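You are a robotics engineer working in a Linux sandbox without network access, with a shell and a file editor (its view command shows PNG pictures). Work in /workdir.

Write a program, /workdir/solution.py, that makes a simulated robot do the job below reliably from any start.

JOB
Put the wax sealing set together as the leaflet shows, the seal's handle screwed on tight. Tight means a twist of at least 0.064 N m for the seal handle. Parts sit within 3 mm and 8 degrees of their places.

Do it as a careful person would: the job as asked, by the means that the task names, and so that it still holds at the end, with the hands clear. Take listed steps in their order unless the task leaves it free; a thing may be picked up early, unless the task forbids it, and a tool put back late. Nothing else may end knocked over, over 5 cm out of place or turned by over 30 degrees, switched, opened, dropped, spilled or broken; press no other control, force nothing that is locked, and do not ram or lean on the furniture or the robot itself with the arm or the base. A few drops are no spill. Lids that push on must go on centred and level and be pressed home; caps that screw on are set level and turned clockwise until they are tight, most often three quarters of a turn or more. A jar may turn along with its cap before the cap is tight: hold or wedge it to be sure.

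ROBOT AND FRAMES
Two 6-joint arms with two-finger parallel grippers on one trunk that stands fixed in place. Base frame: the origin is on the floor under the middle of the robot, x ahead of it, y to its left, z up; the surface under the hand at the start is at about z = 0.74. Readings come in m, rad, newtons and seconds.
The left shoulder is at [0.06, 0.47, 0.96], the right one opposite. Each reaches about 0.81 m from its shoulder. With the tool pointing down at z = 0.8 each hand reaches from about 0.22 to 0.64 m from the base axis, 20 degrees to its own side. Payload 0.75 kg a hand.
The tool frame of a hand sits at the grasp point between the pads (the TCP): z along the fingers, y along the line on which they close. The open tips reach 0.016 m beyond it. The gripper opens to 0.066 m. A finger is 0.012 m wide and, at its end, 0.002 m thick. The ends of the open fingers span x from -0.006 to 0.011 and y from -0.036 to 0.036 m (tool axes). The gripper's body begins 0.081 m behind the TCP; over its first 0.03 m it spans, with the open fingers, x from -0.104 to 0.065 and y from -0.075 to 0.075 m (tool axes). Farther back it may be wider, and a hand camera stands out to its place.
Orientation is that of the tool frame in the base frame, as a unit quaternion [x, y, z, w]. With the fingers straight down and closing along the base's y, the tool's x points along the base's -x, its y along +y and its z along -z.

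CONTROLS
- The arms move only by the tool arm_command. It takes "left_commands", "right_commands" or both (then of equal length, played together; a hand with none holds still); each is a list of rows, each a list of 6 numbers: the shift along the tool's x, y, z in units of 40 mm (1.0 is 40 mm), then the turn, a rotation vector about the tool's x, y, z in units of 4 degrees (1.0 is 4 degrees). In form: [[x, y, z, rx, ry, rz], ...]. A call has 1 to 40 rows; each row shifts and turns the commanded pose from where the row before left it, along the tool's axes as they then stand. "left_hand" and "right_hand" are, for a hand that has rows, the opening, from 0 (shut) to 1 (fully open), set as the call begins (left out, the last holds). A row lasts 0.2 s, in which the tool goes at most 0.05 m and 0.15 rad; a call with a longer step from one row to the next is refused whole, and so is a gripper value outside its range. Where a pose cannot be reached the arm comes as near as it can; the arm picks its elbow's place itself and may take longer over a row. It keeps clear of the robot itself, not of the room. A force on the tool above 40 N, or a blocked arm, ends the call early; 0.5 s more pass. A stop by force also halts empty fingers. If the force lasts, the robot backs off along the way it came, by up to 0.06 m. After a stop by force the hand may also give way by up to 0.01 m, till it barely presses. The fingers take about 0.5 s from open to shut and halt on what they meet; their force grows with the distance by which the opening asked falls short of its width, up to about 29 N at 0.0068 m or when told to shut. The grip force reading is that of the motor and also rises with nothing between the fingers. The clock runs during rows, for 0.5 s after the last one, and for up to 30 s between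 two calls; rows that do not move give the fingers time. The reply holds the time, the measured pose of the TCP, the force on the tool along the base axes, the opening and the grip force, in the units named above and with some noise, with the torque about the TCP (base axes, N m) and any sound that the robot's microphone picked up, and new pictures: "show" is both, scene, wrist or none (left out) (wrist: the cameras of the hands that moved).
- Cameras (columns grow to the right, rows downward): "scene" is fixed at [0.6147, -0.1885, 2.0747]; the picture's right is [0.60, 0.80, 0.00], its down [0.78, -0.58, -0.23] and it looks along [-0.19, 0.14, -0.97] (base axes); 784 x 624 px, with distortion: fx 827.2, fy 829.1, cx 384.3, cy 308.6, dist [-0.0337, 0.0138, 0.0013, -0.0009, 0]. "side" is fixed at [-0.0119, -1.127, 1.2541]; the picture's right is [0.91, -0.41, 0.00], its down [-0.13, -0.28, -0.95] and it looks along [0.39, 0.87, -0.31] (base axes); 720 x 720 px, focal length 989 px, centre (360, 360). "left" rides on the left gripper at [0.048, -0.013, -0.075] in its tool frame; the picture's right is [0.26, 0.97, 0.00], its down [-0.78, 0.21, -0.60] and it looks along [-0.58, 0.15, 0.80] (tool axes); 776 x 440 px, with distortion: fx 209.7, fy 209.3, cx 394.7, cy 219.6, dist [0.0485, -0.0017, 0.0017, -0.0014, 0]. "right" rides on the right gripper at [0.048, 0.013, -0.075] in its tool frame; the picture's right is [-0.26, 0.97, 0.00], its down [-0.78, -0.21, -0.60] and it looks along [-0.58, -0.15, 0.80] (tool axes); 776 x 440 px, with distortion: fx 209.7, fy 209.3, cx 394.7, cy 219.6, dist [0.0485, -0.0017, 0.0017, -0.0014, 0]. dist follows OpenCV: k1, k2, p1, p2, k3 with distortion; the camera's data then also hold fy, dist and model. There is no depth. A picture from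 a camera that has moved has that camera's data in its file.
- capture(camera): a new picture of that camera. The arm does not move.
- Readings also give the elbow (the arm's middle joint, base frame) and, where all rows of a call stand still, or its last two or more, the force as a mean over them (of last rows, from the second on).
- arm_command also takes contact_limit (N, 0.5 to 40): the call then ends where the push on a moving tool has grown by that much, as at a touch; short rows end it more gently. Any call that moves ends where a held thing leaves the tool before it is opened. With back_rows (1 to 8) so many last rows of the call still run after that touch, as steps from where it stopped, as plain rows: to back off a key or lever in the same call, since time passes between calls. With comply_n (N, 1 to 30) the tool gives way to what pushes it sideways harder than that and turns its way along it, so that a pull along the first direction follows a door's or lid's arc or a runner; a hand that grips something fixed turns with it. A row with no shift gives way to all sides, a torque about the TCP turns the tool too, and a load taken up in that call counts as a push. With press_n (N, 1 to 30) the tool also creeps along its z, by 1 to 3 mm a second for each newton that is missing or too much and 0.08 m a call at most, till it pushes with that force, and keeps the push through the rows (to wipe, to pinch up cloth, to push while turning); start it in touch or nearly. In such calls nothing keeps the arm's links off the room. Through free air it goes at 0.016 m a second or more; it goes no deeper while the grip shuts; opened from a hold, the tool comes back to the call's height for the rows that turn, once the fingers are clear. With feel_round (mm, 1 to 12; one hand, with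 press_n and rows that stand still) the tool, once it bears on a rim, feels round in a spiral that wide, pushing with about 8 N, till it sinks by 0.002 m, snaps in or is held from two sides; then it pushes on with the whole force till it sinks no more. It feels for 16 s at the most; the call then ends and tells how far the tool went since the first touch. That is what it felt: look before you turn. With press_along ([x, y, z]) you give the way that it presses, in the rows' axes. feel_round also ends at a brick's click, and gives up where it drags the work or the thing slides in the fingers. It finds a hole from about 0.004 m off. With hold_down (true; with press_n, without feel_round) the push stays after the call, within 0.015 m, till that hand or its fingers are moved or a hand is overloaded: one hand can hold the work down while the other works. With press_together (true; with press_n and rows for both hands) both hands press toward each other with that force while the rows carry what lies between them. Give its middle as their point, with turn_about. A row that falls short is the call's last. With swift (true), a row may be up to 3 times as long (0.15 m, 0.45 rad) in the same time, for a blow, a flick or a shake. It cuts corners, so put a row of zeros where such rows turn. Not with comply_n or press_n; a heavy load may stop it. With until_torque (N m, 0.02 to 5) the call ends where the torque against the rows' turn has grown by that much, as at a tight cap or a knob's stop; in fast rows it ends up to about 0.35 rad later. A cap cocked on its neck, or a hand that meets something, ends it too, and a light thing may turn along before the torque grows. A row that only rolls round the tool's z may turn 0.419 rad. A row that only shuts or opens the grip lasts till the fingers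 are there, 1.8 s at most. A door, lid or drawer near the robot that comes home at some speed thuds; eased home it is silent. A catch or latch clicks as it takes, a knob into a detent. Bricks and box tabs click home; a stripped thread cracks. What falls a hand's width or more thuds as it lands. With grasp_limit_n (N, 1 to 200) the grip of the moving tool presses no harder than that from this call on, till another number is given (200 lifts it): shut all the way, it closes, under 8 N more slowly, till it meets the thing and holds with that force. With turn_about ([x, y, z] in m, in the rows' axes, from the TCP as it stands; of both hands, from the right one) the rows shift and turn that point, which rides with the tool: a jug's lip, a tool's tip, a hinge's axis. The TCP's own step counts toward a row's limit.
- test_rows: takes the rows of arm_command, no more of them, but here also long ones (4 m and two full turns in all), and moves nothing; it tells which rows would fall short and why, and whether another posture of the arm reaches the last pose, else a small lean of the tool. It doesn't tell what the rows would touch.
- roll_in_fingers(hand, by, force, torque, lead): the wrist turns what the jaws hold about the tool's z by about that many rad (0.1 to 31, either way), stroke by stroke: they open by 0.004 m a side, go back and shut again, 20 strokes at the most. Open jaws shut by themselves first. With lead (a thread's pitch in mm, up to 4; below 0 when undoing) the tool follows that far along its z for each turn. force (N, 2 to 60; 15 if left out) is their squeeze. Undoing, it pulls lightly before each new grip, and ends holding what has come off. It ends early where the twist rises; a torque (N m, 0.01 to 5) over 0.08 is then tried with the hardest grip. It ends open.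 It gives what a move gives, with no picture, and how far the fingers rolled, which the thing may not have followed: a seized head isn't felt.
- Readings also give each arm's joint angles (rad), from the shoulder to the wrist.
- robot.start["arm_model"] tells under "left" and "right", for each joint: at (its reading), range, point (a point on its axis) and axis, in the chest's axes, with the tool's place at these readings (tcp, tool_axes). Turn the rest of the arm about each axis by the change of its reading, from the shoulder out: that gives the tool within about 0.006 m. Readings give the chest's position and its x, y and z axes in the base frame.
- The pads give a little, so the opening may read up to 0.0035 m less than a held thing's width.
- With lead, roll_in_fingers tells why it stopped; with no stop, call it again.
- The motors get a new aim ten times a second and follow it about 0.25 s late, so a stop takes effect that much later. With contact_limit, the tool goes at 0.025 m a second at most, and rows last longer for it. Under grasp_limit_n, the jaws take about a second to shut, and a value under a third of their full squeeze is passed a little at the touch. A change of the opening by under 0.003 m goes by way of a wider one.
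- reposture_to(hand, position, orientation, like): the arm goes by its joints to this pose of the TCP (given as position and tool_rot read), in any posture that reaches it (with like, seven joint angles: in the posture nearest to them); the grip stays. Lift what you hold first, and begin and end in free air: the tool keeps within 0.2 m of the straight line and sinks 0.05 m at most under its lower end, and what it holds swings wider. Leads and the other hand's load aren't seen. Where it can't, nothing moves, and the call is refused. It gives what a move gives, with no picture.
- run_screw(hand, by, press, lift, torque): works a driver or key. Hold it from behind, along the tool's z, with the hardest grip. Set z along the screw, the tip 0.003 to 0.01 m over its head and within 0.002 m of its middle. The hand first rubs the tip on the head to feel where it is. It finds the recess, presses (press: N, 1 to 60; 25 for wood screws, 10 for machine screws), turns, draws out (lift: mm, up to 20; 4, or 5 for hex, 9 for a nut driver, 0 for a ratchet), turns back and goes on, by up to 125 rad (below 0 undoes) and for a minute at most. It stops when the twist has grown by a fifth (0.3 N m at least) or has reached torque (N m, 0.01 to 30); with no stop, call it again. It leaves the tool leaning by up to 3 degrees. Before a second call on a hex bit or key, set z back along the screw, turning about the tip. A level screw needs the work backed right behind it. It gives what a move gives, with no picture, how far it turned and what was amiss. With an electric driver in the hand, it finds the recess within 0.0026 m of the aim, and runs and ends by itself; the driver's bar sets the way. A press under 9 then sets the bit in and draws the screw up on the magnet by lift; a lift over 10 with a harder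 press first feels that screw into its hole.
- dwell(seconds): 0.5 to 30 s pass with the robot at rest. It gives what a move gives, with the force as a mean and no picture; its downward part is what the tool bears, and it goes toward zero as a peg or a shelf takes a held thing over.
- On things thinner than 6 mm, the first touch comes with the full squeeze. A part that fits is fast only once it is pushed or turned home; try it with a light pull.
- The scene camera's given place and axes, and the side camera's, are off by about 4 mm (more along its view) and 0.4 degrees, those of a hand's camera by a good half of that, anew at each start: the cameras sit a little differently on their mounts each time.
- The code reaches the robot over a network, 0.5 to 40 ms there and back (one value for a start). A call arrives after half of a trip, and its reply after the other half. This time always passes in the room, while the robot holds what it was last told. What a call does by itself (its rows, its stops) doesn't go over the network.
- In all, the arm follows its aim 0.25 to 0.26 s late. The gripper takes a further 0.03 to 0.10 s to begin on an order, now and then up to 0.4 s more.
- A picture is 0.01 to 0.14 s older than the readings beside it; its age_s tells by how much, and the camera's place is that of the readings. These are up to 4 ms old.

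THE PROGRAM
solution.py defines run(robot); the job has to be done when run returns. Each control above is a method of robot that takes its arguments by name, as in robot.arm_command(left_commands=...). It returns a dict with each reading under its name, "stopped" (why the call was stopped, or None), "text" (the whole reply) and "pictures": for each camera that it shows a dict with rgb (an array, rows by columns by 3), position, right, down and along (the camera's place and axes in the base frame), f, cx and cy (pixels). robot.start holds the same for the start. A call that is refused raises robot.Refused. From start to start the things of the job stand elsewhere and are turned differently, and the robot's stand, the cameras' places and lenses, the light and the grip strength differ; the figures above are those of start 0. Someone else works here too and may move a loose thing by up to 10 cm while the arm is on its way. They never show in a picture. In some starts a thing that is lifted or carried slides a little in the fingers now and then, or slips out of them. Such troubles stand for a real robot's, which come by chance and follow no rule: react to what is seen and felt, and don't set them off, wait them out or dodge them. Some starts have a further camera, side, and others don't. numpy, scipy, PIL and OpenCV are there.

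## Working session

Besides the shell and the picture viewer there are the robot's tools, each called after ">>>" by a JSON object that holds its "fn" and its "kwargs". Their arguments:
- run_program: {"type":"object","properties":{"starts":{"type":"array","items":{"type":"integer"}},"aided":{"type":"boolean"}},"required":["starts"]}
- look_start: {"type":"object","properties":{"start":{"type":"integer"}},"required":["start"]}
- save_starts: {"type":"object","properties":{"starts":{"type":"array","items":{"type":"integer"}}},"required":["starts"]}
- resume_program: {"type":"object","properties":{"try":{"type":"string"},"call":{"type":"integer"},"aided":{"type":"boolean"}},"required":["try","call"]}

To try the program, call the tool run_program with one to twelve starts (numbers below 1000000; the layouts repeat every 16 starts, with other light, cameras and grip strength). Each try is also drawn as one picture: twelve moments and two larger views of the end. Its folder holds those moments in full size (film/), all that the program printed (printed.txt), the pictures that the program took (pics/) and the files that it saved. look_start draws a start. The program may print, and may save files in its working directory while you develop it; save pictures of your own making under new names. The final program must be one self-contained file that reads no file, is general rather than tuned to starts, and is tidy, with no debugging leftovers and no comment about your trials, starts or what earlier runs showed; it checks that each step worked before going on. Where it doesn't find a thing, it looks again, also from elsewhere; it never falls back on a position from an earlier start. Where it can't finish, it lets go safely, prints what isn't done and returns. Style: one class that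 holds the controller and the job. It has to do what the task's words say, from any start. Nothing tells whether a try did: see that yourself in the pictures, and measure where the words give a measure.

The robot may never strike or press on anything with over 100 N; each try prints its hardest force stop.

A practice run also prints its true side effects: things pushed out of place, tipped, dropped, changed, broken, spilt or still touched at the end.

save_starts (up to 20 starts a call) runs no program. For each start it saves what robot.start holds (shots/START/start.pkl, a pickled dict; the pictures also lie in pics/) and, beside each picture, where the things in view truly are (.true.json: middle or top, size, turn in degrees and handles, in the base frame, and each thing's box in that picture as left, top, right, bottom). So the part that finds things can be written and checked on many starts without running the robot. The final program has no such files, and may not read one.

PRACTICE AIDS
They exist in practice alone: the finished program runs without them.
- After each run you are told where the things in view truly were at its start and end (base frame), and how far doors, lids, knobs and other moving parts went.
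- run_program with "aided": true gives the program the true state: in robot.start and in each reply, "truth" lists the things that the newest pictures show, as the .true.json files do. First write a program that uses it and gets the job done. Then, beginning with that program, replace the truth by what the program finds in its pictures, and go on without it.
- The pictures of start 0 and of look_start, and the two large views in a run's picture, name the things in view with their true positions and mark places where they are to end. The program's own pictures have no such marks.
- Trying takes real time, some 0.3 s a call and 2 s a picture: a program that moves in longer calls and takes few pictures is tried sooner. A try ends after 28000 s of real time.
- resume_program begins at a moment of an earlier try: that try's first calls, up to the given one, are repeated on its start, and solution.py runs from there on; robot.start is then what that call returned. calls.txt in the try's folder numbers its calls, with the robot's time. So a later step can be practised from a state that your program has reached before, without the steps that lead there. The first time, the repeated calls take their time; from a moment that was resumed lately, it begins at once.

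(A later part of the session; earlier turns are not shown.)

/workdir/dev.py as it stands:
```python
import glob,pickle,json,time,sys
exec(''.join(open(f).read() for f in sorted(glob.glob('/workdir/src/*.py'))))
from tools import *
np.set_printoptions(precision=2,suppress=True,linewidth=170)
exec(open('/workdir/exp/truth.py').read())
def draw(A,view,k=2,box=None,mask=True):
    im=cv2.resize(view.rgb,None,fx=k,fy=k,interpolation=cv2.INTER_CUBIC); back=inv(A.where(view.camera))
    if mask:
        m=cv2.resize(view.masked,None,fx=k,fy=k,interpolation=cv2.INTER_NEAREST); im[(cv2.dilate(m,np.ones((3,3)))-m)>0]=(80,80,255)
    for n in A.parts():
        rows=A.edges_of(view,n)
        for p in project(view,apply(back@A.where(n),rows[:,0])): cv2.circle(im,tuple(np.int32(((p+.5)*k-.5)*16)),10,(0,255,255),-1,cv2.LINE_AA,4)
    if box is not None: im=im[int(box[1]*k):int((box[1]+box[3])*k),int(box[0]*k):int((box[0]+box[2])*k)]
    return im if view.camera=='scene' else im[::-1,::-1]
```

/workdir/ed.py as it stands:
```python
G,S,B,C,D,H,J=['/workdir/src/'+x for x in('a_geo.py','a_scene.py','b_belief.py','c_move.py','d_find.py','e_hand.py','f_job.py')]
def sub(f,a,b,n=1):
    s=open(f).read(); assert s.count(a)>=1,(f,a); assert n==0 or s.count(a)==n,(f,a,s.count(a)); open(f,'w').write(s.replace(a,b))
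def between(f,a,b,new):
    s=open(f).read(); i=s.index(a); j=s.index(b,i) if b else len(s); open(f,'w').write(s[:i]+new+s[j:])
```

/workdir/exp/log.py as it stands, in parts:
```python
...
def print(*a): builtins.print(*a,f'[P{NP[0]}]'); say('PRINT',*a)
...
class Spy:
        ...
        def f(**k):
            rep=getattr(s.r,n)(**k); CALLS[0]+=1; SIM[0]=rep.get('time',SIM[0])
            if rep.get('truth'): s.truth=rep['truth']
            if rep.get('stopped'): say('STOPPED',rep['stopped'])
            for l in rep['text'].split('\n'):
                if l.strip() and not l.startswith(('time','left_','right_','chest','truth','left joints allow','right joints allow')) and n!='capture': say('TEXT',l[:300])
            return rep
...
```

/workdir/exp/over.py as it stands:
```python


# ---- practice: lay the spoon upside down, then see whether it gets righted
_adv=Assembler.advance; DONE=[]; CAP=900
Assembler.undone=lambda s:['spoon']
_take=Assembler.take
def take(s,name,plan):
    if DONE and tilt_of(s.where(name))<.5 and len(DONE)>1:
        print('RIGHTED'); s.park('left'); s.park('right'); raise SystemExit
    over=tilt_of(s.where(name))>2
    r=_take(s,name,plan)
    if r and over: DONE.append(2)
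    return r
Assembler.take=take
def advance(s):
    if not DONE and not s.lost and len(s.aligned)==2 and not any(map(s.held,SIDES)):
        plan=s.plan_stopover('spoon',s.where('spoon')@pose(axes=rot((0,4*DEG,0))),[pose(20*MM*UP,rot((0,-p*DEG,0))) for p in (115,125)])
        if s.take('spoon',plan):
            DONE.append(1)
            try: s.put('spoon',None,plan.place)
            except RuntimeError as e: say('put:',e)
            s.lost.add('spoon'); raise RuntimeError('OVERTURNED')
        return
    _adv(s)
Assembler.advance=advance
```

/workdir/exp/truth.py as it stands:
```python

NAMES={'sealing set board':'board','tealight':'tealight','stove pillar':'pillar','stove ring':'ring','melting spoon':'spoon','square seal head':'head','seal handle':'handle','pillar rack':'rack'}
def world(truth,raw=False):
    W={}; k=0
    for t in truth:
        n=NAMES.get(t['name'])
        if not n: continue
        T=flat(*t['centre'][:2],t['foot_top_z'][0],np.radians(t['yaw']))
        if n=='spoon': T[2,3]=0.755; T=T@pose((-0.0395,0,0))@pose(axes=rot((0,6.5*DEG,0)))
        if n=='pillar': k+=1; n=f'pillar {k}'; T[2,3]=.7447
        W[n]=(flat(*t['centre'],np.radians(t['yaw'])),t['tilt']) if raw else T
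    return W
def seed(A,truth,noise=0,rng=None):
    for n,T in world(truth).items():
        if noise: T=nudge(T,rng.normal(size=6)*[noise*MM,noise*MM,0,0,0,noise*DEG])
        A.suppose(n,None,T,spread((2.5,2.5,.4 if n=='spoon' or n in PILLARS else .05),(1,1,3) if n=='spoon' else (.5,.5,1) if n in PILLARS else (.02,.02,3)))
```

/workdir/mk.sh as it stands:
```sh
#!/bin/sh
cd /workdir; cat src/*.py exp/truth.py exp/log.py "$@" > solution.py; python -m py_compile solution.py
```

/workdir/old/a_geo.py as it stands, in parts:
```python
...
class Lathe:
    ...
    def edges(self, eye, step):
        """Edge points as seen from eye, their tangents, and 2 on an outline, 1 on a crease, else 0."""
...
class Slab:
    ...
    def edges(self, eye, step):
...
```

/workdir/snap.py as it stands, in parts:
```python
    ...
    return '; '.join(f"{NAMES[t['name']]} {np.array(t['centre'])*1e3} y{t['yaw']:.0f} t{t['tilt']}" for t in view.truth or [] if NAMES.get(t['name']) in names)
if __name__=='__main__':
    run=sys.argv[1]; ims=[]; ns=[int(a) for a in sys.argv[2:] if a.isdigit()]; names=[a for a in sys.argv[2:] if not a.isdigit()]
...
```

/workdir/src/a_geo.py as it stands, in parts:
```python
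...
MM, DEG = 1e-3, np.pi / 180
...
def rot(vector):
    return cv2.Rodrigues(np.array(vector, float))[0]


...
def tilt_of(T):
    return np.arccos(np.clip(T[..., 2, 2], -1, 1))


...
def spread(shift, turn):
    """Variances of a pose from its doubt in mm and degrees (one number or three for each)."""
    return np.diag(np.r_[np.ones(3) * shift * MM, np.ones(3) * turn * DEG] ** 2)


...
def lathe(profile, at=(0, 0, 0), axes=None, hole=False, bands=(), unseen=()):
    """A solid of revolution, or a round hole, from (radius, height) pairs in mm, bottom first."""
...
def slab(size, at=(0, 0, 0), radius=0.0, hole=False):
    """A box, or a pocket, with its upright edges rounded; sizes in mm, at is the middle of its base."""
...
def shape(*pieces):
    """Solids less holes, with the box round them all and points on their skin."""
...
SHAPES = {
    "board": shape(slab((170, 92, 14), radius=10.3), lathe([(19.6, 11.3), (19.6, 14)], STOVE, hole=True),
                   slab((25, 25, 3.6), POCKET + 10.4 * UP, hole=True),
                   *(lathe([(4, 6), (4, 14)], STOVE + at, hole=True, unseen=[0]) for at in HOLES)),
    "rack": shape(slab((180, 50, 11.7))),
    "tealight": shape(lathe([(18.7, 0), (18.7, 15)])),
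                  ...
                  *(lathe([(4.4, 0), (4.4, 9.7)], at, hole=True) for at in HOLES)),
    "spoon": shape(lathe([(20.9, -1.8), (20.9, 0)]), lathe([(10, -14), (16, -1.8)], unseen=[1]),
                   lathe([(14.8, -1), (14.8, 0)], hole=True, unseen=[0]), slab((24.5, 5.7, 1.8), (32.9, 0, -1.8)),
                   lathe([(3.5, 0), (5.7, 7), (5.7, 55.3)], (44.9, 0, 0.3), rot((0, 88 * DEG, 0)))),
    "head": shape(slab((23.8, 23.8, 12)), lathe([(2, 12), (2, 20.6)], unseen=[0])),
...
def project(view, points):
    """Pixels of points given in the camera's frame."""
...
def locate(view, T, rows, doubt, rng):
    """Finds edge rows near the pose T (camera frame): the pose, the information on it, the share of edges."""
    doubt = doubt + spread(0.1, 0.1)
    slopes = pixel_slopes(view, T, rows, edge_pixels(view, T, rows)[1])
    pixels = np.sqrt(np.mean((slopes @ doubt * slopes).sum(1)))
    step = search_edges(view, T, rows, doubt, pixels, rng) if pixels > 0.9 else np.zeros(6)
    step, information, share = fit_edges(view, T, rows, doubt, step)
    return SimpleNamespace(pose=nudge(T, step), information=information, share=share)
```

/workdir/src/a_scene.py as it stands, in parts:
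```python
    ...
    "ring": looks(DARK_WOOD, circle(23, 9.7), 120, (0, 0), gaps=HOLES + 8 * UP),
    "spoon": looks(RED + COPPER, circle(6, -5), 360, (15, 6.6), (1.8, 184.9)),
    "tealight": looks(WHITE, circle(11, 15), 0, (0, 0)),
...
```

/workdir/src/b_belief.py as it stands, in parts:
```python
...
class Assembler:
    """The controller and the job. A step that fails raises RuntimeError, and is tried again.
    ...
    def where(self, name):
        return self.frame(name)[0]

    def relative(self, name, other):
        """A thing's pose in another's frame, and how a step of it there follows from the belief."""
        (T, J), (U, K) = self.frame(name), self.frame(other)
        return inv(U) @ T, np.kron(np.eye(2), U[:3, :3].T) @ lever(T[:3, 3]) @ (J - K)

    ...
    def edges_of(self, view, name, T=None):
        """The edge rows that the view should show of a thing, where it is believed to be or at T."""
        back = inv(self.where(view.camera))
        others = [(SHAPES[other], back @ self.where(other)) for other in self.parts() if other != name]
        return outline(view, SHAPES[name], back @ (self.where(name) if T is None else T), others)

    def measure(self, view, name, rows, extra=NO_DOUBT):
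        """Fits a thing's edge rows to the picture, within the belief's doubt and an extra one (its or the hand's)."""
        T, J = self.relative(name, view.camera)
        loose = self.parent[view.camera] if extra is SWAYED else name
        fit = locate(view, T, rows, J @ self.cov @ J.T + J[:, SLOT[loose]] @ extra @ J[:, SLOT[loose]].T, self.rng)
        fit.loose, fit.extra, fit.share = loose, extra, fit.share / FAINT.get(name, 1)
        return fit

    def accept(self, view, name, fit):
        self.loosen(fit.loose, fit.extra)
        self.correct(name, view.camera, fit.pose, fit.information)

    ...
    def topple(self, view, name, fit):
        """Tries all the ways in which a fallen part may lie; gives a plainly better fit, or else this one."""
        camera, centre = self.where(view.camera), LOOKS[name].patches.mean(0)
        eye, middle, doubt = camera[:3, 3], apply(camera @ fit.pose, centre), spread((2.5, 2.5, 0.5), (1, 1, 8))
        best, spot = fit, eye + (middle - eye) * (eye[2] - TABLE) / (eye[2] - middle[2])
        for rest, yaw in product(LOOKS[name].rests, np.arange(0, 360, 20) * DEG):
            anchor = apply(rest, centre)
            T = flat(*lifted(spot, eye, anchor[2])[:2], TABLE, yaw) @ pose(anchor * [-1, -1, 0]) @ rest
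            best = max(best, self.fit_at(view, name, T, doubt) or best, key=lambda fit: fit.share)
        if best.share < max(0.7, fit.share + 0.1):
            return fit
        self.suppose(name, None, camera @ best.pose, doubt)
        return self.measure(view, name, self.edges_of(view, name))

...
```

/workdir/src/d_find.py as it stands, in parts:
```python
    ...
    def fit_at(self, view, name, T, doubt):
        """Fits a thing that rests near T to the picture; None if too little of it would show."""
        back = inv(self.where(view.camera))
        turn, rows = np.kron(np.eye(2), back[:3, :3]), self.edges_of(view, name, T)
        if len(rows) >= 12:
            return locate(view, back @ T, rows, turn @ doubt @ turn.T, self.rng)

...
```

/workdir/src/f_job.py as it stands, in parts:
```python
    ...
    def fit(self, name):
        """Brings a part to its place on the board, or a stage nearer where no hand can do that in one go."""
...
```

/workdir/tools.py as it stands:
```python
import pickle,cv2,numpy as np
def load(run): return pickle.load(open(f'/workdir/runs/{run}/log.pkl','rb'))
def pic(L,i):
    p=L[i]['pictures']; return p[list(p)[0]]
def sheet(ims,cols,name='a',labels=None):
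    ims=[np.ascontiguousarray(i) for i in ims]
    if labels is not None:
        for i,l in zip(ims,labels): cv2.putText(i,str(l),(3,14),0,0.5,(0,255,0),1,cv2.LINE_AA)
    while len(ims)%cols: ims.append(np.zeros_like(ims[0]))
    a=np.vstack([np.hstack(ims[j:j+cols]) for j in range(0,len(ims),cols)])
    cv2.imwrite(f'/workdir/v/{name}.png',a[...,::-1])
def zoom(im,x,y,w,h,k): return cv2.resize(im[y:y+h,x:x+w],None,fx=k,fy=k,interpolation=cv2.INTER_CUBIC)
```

```bash
cd /workdir && sed '/>fit head/,$d' runs/052_start1031/log.txt | grep -v '^ *c \[' | cut -c1-190 | head -120
```

```text
P1 #3 boa/182:88(9mm) rin/95:87
spot rack (None, '[399.5 107.2 740. ] ax[0. 0.] yaw87.4')
spot spoon (None, '[ 407.6 -227.8  755. ] ax[-3.2 -4.7] yaw-122.0')
spot handle (None, '[425.  275.9 740. ] ax[0. 0.] yaw-0.0')
spot head (None, '[366.3 -70.6 740. ] ax[0. 0.] yaw18.5')
>align left  #3 t416/197
 >travel left [501.2  21.4 885.5]/135/160 0.066  #3 t416/197
 P2 #7 lef/80:99 rin/279:92(10mm) boa/236:91 spo/124:46 pil1/35:94 pil2/25:76
 >travel left [409.7  97.  858. ]/133/175 0.066  #7 t430/203
 P3 #10 boa/240:98 rin/200:94 rac/198:93 pil2/34:100
>align right  #10 t434/205
 >travel left [262.8 460.1 986.5]/-178/180  #10 t434/205
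 >travel right [503.2 -20.2 885.5]/-135/160 0.066  #11 t443/208
 P4 #15 rig/80:98(3mm) rin/259:40 boa/240:96(11mm) rac/136:99 pil3/45:87
 >travel right [393.9  91.4 857.3]/-121/160 0.066  #15 t455/213
 P5 #18 rin/253:95 rac/185:100 boa/170:93 han/55:98 pil2/45:73 pil3/41:80 tea/29:99
>fit spoon  #18 t459/215
 plan spoon cost=1.013 hand=right grasp=[63.6  2.7 15.4]/-3/162 width=0.0114 end=0 turn=[0. 0. 0.]/0/0
 >take spoon cost=1.013 hand=right grasp=[63.6  2.7 15.4]/-3/162 width=0.0114 end=0 turn=[0. 0. 0.]/0/0  #18 t459/215
  >travel right [ 375.6 -285.5  803.3]/-125/157 0.066  #18 t459/215
  P6 #22 spo/222:51 spo/222:50+57+67+52 boa/160:89(3mm) rin/99:81 tea/21:107
PRINT Step failed: not where it should be: spoon
>recover  #22 t467/222
 >survey  #23 t472/223
  >travel right [ 332.2 -206.6  917.8]/-136/175 0.066  #23 t472/223
  P7 #26 boa/162:93 spo/152:57 rin/118:87 pil3/24:92
  spot spoon (None, '[ 406.8 -231.7  741.7] ax[-2.7 -4.2] yaw-122.2')
  >travel right [ 262.8 -460.1  986.5]/178/180  #26 t476/230
  P8 #29 boa/185:91 spo/123:82 rac/121:98(4mm) rin/96:84 hea/35:69 han/29:97
  spot head False
>fit spoon  #29 t488/235
 plan spoon cost=inf
 >plan_stopover spoon [ 407.8 -231.4  741.6]/-123/175  #29 t488/235
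 <plan_stopover cost=7.514 hand=right grasp=[ 71.7  -0.  -11.8]/0/45 width=0.0114 end=0 turn=[0. 0. 0.]/0/0 place=[ 345. -240.  760.]/-21/68
 >take spoon cost=7.514 hand=right grasp=[ 71.7  -0.  -11.8]/0/45 width=0.0114 end=0 turn=[0. 0. 0.]/0/0 place=[ 345. -240.  760.]/-21/68  #29 t488/237
  >travel right [ 369.9 -290.7  800.9]/-123/140 0.066  #29 t488/237
  P9 #32 spo/204:71 spo/204:70+73 boa/155:88(3mm) rin/76:63 pil3/21:86
  P10 #35 spo/329:68 spo/329:66+68+71+70 spo/71:76 boa/64:94 rin/29:100 pil1/21:100
 <take False
>fit spoon  #35 t502/248
 plan spoon cost=inf
 >plan_stopover spoon [ 406.3 -233.   741.4]/101/176  #35 t502/248
 <plan_stopover cost=7.183 hand=right grasp=[ 71.7  -0.  -11.8]/0/45 width=0.0114 end=0 turn=[0. 0. 0.]/0/0 place=[ 375. -225.  760.]/-40/68
 >take spoon cost=7.183 hand=right grasp=[ 71.7  -0.  -11.8]/0/45 width=0.0114 end=0 turn=[0. 0. 0.]/0/0 place=[ 375. -225.  760.]/-40/68  #35 t502/250
  >travel right [ 392.3 -163.6  800.2]/102/139 0.066  #35 t502/250
  P11 #41 spo/207:35 spo/207:31+34+39+34
PRINT Step failed: not where it should be: spoon
>recover  #41 t522/261
 >survey  #42 t526/263
  >travel right [ 332.2 -206.6  917.8]/-136/175 0.066  #42 t526/263
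  P12 #45 boa/162:93 spo/155:47 rin/117:90
  spot spoon (None, '[ 406.5 -231.9  741.8] ax[-2.9 -4.2] yaw-122.4')
  >travel right [ 262.8 -460.1  986.5]/178/180  #45 t533/270
  P13 #48 boa/185:92 spo/124:84 rac/121:97 rin/96:83 hea/35:69 han/29:97
  spot head False
>fit spoon  #48 t545/276
 plan spoon cost=inf
 >plan_stopover spoon [ 407.5 -231.6  741.7]/-123/175  #48 t545/276
 <plan_stopover cost=7.423 hand=right grasp=[ 71.7  -0.  -11.8]/0/45 width=0.0114 end=0 turn=[0. 0. 0.]/0/0 place=[ 360. -150.  760.]/-35/68
 >take spoon cost=7.423 hand=right grasp=[ 71.7  -0.  -11.8]/0/45 width=0.0114 end=0 turn=[0. 0. 0.]/0/0 place=[ 360. -150.  760.]/-35/68  #48 t545/278
  >travel right [ 369.5 -290.8  801. ]/-123/140 0.066  #48 t545/278
  P14 #51 spo/206:72 spo/206:72+72 boa/152:89 rin/77:57 pil3/21:76
  P15 #54 spo/178:72 spo/178:73+71 boa/68:94 rin/29:93
  P16 #57 spo/340:79 boa/67:87 rin/30:93 pil1/23:91
  >settle right [ 369.5 -291.3  761.1]/-124/141 across=0.8 height=1.3 #57 t563/291
  P17 #63 spo/148:77+68
    held spoon [-41.7   0.7  57.7] ax[40.2 -2. ] yaw-0.5 on board [ 230.5 -109.1   21.3] ax[ 5.2 -3. ] yaw-31.9 w 0.0106
 <take True
 >put spoon None [ 360. -150.  760.]/-35/68  #63 t569/295
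  >travel right [ 390.3 -171.7  838.6]/141/113  #63 t569/295
  P18 #68 spo/151:58 spo/151:59+66+65+61 rac/130:100(4mm) boa/97:98 hea/62:81
    held spoon [-40.7   0.9  58.4] ax[40.8 -3.4] yaw-0.2 on board [ 149.6 -159.    39. ] ax[-27.9 -44.9] yaw56.9 w 0.0107
  P19 #71 spo/154:60 spo/154:60+60+75(2mmW) rac/121:99 boa/107:98 hea/80:85
    held spoon [-39.1  -0.5  59.6] ax[ 41.  -11.5] yaw0.6 on board [ 148.5 -160.5   31.4] ax[-22.2 -47.9] yaw57.8 w 0.0107
  >settle right [ 389.4 -173.3  823.6]/126/115 [-18.6  -0.3  37.7] 3  #71 t583/306
  P20 #79 boa/150:91 spo/142:61 spo/142:62+72(1mmW) hea/92:89 rac/83:95
    held spoon [-38.3  -0.6  60.2] ax[ 41.5 -12.6] yaw0.9 on board [ 149.6 -161.1   23.3] ax[-28.6 -44.4] yaw57.4 w 0.0107
  >sink right [ 389.2 -173.5  822.3]/125/116 [-18.1  -0.3  38. ] 0 3  #79 t588/311
  P21 #84 boa/157:90 spo/140:71 spo/140:70+71 hea/92:88 rac/81:100
    held spoon [-38.2  -0.8  60.2] ax[ 41.5 -12.9] yaw1.2 on board [ 148.5 -158.9   21.8] ax[-29.  -44.4] yaw56.4 w 0.0107
  P22 #89 rac/128:92 boa/88:82 spo/76:13 spo/76:12+53+53+41 rin/59:98 pil3/25:92
PRINT Step failed: not where it should be: spoon
>recover  #89 t598/319
 >survey  #90 t600/320
  >travel right [ 325.2 -187.7  917.8]/-133/175 0.066  #90 t600/320
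  P23 #94 boa/160:92 spo/145:18 rin/116:89 hea/59:80 rac/29:97 tea/20:119 pil3/21:100
  spot spoon (None, '[ 378.4 -163.1  754.9] ax[ 4.6 -5. ] yaw-54.2')
  >travel right [ 262.8 -460.1  986.5]/178/180  #94 t608/328
  P24 #97 boa/183:91 spo/125:99 rac/121:98 rin/96:84 hea/35:71 han/29:100
  spot head False
>fit spoon  #97 t620/333
 plan spoon cost=0.7188 hand=right grasp=[63.6 -0.  15.7]/-0/165 width=0.0114 end=0 turn=[0. 0. 0.]/0/0
 >take spoon cost=0.7188 hand=right grasp=[63.6 -0.  15.7]/-0/165 width=0.0114 end=0 turn=[0. 0. 0.]/0/0  #97 t620/333
  >travel right [ 416.4 -216.2  803.7]/-55/158 0.066  #97 t620/333
  P25 #100 spo/233:92 rac/87:94 hea/57:96 boa/38:87
  P26 #103 spo/213:91 hea/57:93 boa/48:69
  P27 #106 spo/407:84 hea/57:89 boa/33:73
  >settle right [ 416.2 -216.   763.9]/-55/159 across=0.8 height=1.3 #106 t635/342
  P28 #118 spo/213:86+86 boa/55:62 hea/25:92
    held spoon [-57.   -0.6  30.2] ax[-15.1   0.2] yaw0.5 on board [ 163.7 -143.5   28.5] ax[3.4 6. ] yaw35.4 w 0.0108
 <take True
 plan spoon cost=0.2067 hand=right grasp=[63.   0.1 14.2]/0/165 width=0.0108 end=0 turn=[0. 0. 0.]/0/0
 >put spoon board [-36.    0.   67.5]/-35/0  #118 t645/348
  >travel right [485.4 -17.9 851.7]/-125/165  #118 t645/348
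  P29 #123 boa/271:98 spo/208:76+80 rac/147:96 rin/61:85
    held spoon [-56.8  -0.3  30.3] ax[-14.3   0.6] yaw0.3 on board [-36.5   0.9  99.3] ax[ 0.1 -0.7] yaw-34.6 w 0.0108
  P30 #126 boa/275:97 spo/209:79+78 rac/146:99 rin/26:69
    held spoon [-56.7  -0.3  30.2] ax[-14.4   0.1] yaw0.4 on board [-37.   -0.1  84.8] ax[0.2 0.5] yaw-34.8 w 0.0108
  >settle right [485.7 -17.5 837.5]/-125/165 [-27.7  -0.1  22.7] 0.6  #126 t656/357
  P31 #136 boa/274:97 spo/209:77+74 rac/150:98 rin/21:76
    held spoon [-56.7  -0.3  30.2] ax[-14.4   0.2] yaw0.5 on board [-35.9   0.7  81.5] ax[-1.1  0.4] yaw-34.9 w 0.0108
  >sink right [485.8 -17.5 823.9]/-125/165 [-27.7  -0.1  22.6] 0.012 0.6  #136 t663/362
  P32 #147 boa/270:95 spo/197:85+84 rac/158:100 rin/28:86
    held spoon [-57.   -0.2  29.3] ax[-13.3   1.1] yaw0.0 on board [-36.5   0.7  67.4] ax[-0.1 -1.3] yaw-34.3 w 0.0108
  P33 #152 spo/358:80+72 boa/235:92 rac/120:100 rin/71:94 pil3/21:81
     spoon on board [-36.1   0.5  67.8] ax[0.  0.3] yaw-34.2 
```

```bash
cd /workdir && export OMP_NUM_THREADS=1 OPENBLAS_NUM_THREADS=1 && cat snap.py; cat > t72.py <<'E'
from dev import *
def load(d,k):
    st,v=pickle.load(open(f'runs/{d}/p{k:03d}.pkl','rb')); A=Assembler.__new__(Assembler); vars(A).update(st)
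    v['rgb']=cv2.imdecode(v['rgb'],-1); v['masked']=cv2.imdecode(v['masked'],-1); view=SimpleNamespace(**v); view.tones=cv2.GaussianBlur(view.rgb.astype(np.float32),(0,0),.6); view.maps={}
    return A,view
if __name__=='__main__':
  ims=[]
  for k in (9,10,16,17,18,21):
    A,v=load('052_start1031',k); f=A.measure(v,'spoon',A.edges_of(v,'spoon'),spread(1,3)); A.accept(v,'spoon',f); print(k,'%.2f'%f.share,A.where('spoon')[2,3],tilt_of(A.where('spoon'))/DEG)
    p=project(v,A.relative('spoon',v.camera)[0][:3,3]); ims.append(draw(A,v,6,(int(p[0])-45,int(p[1])-50,90,90),False))
  cv2.imwrite('v/x.png',np.vstack([np.hstack(ims[:3]),np.hstack(ims[3:])])[...,::-1])
E
python t72.py
```

```text
from dev import *
def snap(run,n):
    st,v=pickle.load(open(glob.glob(f'/workdir/runs/{run}*')[0]+f'/p{n:03d}.pkl','rb'))
    A=Assembler.__new__(Assembler); vars(A).update({'failed_at':{'left':[],'right':[]},'left_at':{},'fumbles':0,**st})
    v=dict(v); v['rgb']=cv2.imdecode(v['rgb'],1); v['masked']=cv2.imdecode(v['masked'],0)
    view=SimpleNamespace(**v,tones=cv2.GaussianBlur(v['rgb'].astype(np.float32),(0,0),.6),maps={})
    return A,view
def truth_line(view,names):
    return '; '.join(f"{NAMES[t['name']]} {np.array(t['centre'])*1e3} y{t['yaw']:.0f} t{t['tilt']}" for t in view.truth or [] if NAMES.get(t['name']) in names)
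if __name__=='__main__':
    run=sys.argv[1]; ims=[]; ns=[int(a) for a in sys.argv[2:] if a.isdigit()]; names=[a for a in sys.argv[2:] if not a.isdigit()]
    for n in ns:
        A,view=snap(run,n); A.take_in(view,view.needed); print(n,truth_line(view,names))
        im=draw(A,view,2,None,False); 
        im=im[100:800,300:1250] if view.camera!='scene' else cv2.resize(im,(950,700),interpolation=cv2.INTER_AREA)
        ims.append(cv2.resize(im,None,fx=.66,fy=.66,interpolation=cv2.INTER_AREA) if len(ns)>2 else im)
    sheet(ims,2,labels=ns)
9 0.72 0.7418777809333728 174.98122339824332
10 0.72 0.741446406622605 173.07562700817763
16 0.80 0.7412869389407429 173.4201885262732
17 0.77 0.7611633618706615 173.82641398150236
18 0.58 0.7779983811977059 66.90310460313184
21 0.71 0.7619569184405577 67.57811053996954
```

View /workdir/v/x.png

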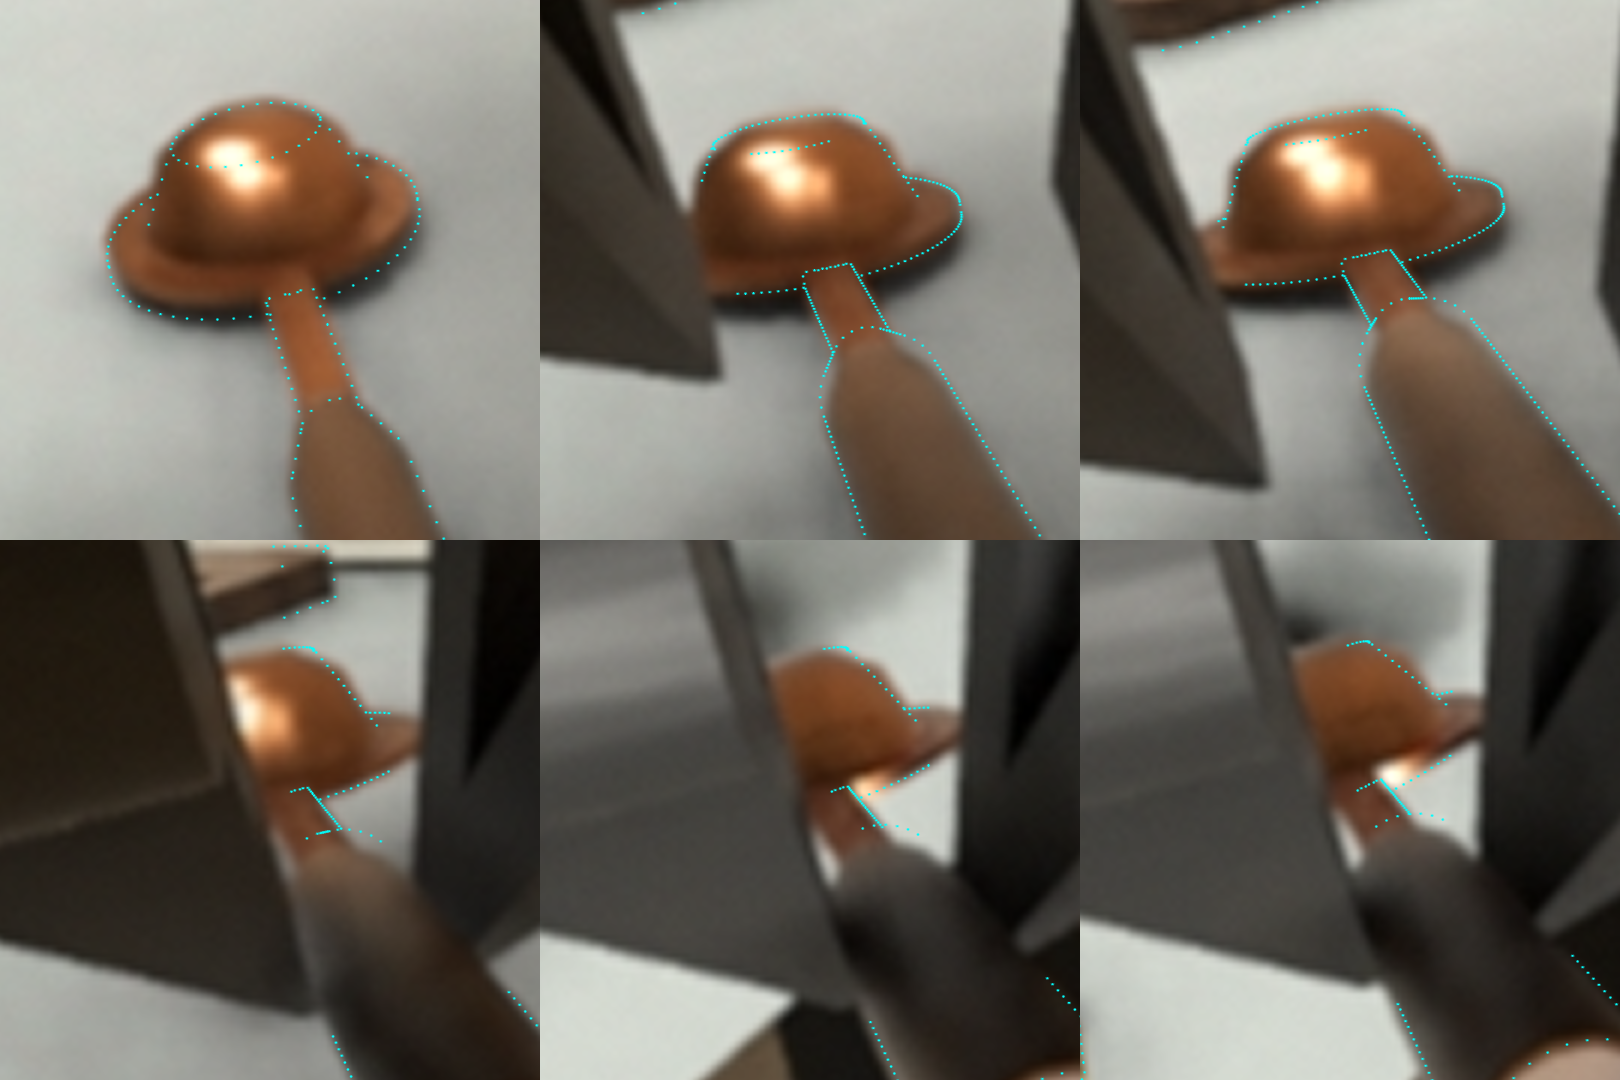

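```bash
cd /workdir && export OMP_NUM_THREADS=1 OPENBLAS_NUM_THREADS=1 && cat > t73.py <<'E'
from t72 import *
def model(dome,z0=.3,tilt=88,taper=7,r0=3.5,r1=5.7):
    return shape(lathe([(20.9, -1.8), (20.9, 0)]), lathe(dome, unseen=[len(dome)-1]),
                   lathe([(14.8, -1), (14.8, 0)], hole=True, unseen=[0]), slab((24.5, 5.7, 1.8), (32.9, 0, -1.8)),
                   lathe([(r0, 0), (r1, taper), (5.7, 55.3)], (44.9, 0, z0), rot((0, tilt * DEG, 0))))
D=[]
for k in (9,14,15,16,17,18,20,21,25,26,27,28,29,32,33):
    A,v=load('052_start1031',k); f=A.measure(v,'spoon',A.edges_of(v,'spoon'),spread(1,2)); D.append((k,A,v,f.pose))
def score(tag,*a,**kw):
    SHAPES['spoon']=model(*a,**kw); r=[]
    for k,A,v,T in D:
        rows=A.edges_of(v,'spoon',A.where(v.camera)@T); r.append(np.mean([locate(v,T,rows,spread(1,1.5),np.random.default_rng(i)).share for i in range(2)]))
    print(tag,'down %.3f up %.3f'%(np.mean(r[:8]),np.mean(r[8:])),np.int32(np.array(r)*100))
score('old',[(10,-14),(16,-1.8)])
for d in ([(7,-14),(12.5,-10),(16,-1.8)],[(6,-14),(11.5,-11.5),(15,-6),(16,-1.8)],[(8,-14),(13.5,-9),(16,-1.8)],[(7,-14),(13,-10),(15.5,-5),(16,-1.8)]):
    score(str(d),d)
d=[(7,-14),(13,-10),(16,-1.8)]
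for kw in (dict(),dict(z0=-.9,tilt=87),dict(z0=1,tilt=89),dict(r1=5),dict(r1=5,z0=1,tilt=89),dict(taper=10),dict(taper=10,r0=3)): score(str(kw),d,**kw)
E
time python t73.py
```

```text
old down 0.722 up 0.850 [71 74 71 79 77 59 70 71 94 91 83 84 82 77 80]
[(7, -14), (12.5, -10), (16, -1.8)] down 0.772 up 0.839 [79 83 78 84 85 70 68 68 94 88 80 83 81 77 80]
[(6, -14), (11.5, -11.5), (15, -6), (16, -1.8)] down 0.758 up 0.838 [76 80 77 79 85 69 69 69 94 88 79 83 81 77 80]
[(8, -14), (13.5, -9), (16, -1.8)] down 0.759 up 0.837 [73 81 80 84 85 64 67 68 94 89 79 82 80 77 80]
[(7, -14), (13, -10), (15.5, -5), (16, -1.8)] down 0.752 up 0.837 [70 83 76 82 84 68 65 70 95 87 79 84 80 77 80]
{} down 0.772 up 0.839 [75 84 77 84 86 69 69 69 95 89 79 84 80 77 80]
{'z0': -0.9, 'tilt': 87} down 0.743 up 0.826 [69 80 74 79 86 68 64 71 95 86 76 81 74 85 78]
{'z0': 1, 'tilt': 89} down 0.799 up 0.861 [83 86 82 87 86 71 67 73 95 85 81 85 84 86 85]
{'r1': 5} down 0.775 up 0.836 [75 80 77 82 89 73 68 72 83 77 74 79 88 92 87]
{'r1': 5, 'z0': 1, 'tilt': 89} down 0.783 up 0.859 [78 81 81 85 88 73 65 71 87 80 75 85 93 92 86]
{'taper': 10} down 0.799 up 0.824 [82 86 80 85 89 70 73 71 94 87 77 81 79 79 75]
{'taper': 10, 'r0': 3} down 0.791 up 0.804 [83 87 82 88 87 65 67 70 94 82 74 82 76 82 69]
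real	0m14.537s
user	0m13.872s
sys	0m0.530s
```

```bash
cd /workdir && python - <<'E'
from ed import *
sub(G,'lathe([(10, -14), (16, -1.8)], unseen=[1])','lathe([(7, -14), (12.5, -10), (16, -1.8)], unseen=[2])')
sub(G,'(44.9, 0, 0.3), rot((0, 88 * DEG, 0))','(44.9, 0, 1), rot((0, 89 * DEG, 0))')
sub(S,'(1.8, 184.9)','(1.8, 185.3)')
sub(G,'''the pose, the information on it, the share of edges."""''','''the pose, the information on it, the edges' share and count."""''')
sub(G,'information=information, share=share)','information=information, share=share, count=len(rows))')
sub(B,'''            best = max(best, self.fit_at(view, name, T, doubt) or best, key=lambda fit: fit.share)
''','''            other = self.fit_at(view, name, T, doubt)
            if other and other.share > best.share and other.count > fit.count / 2:
                best = other
''')
E
./mk.sh exp/over.py
```

```text
(no output)
```

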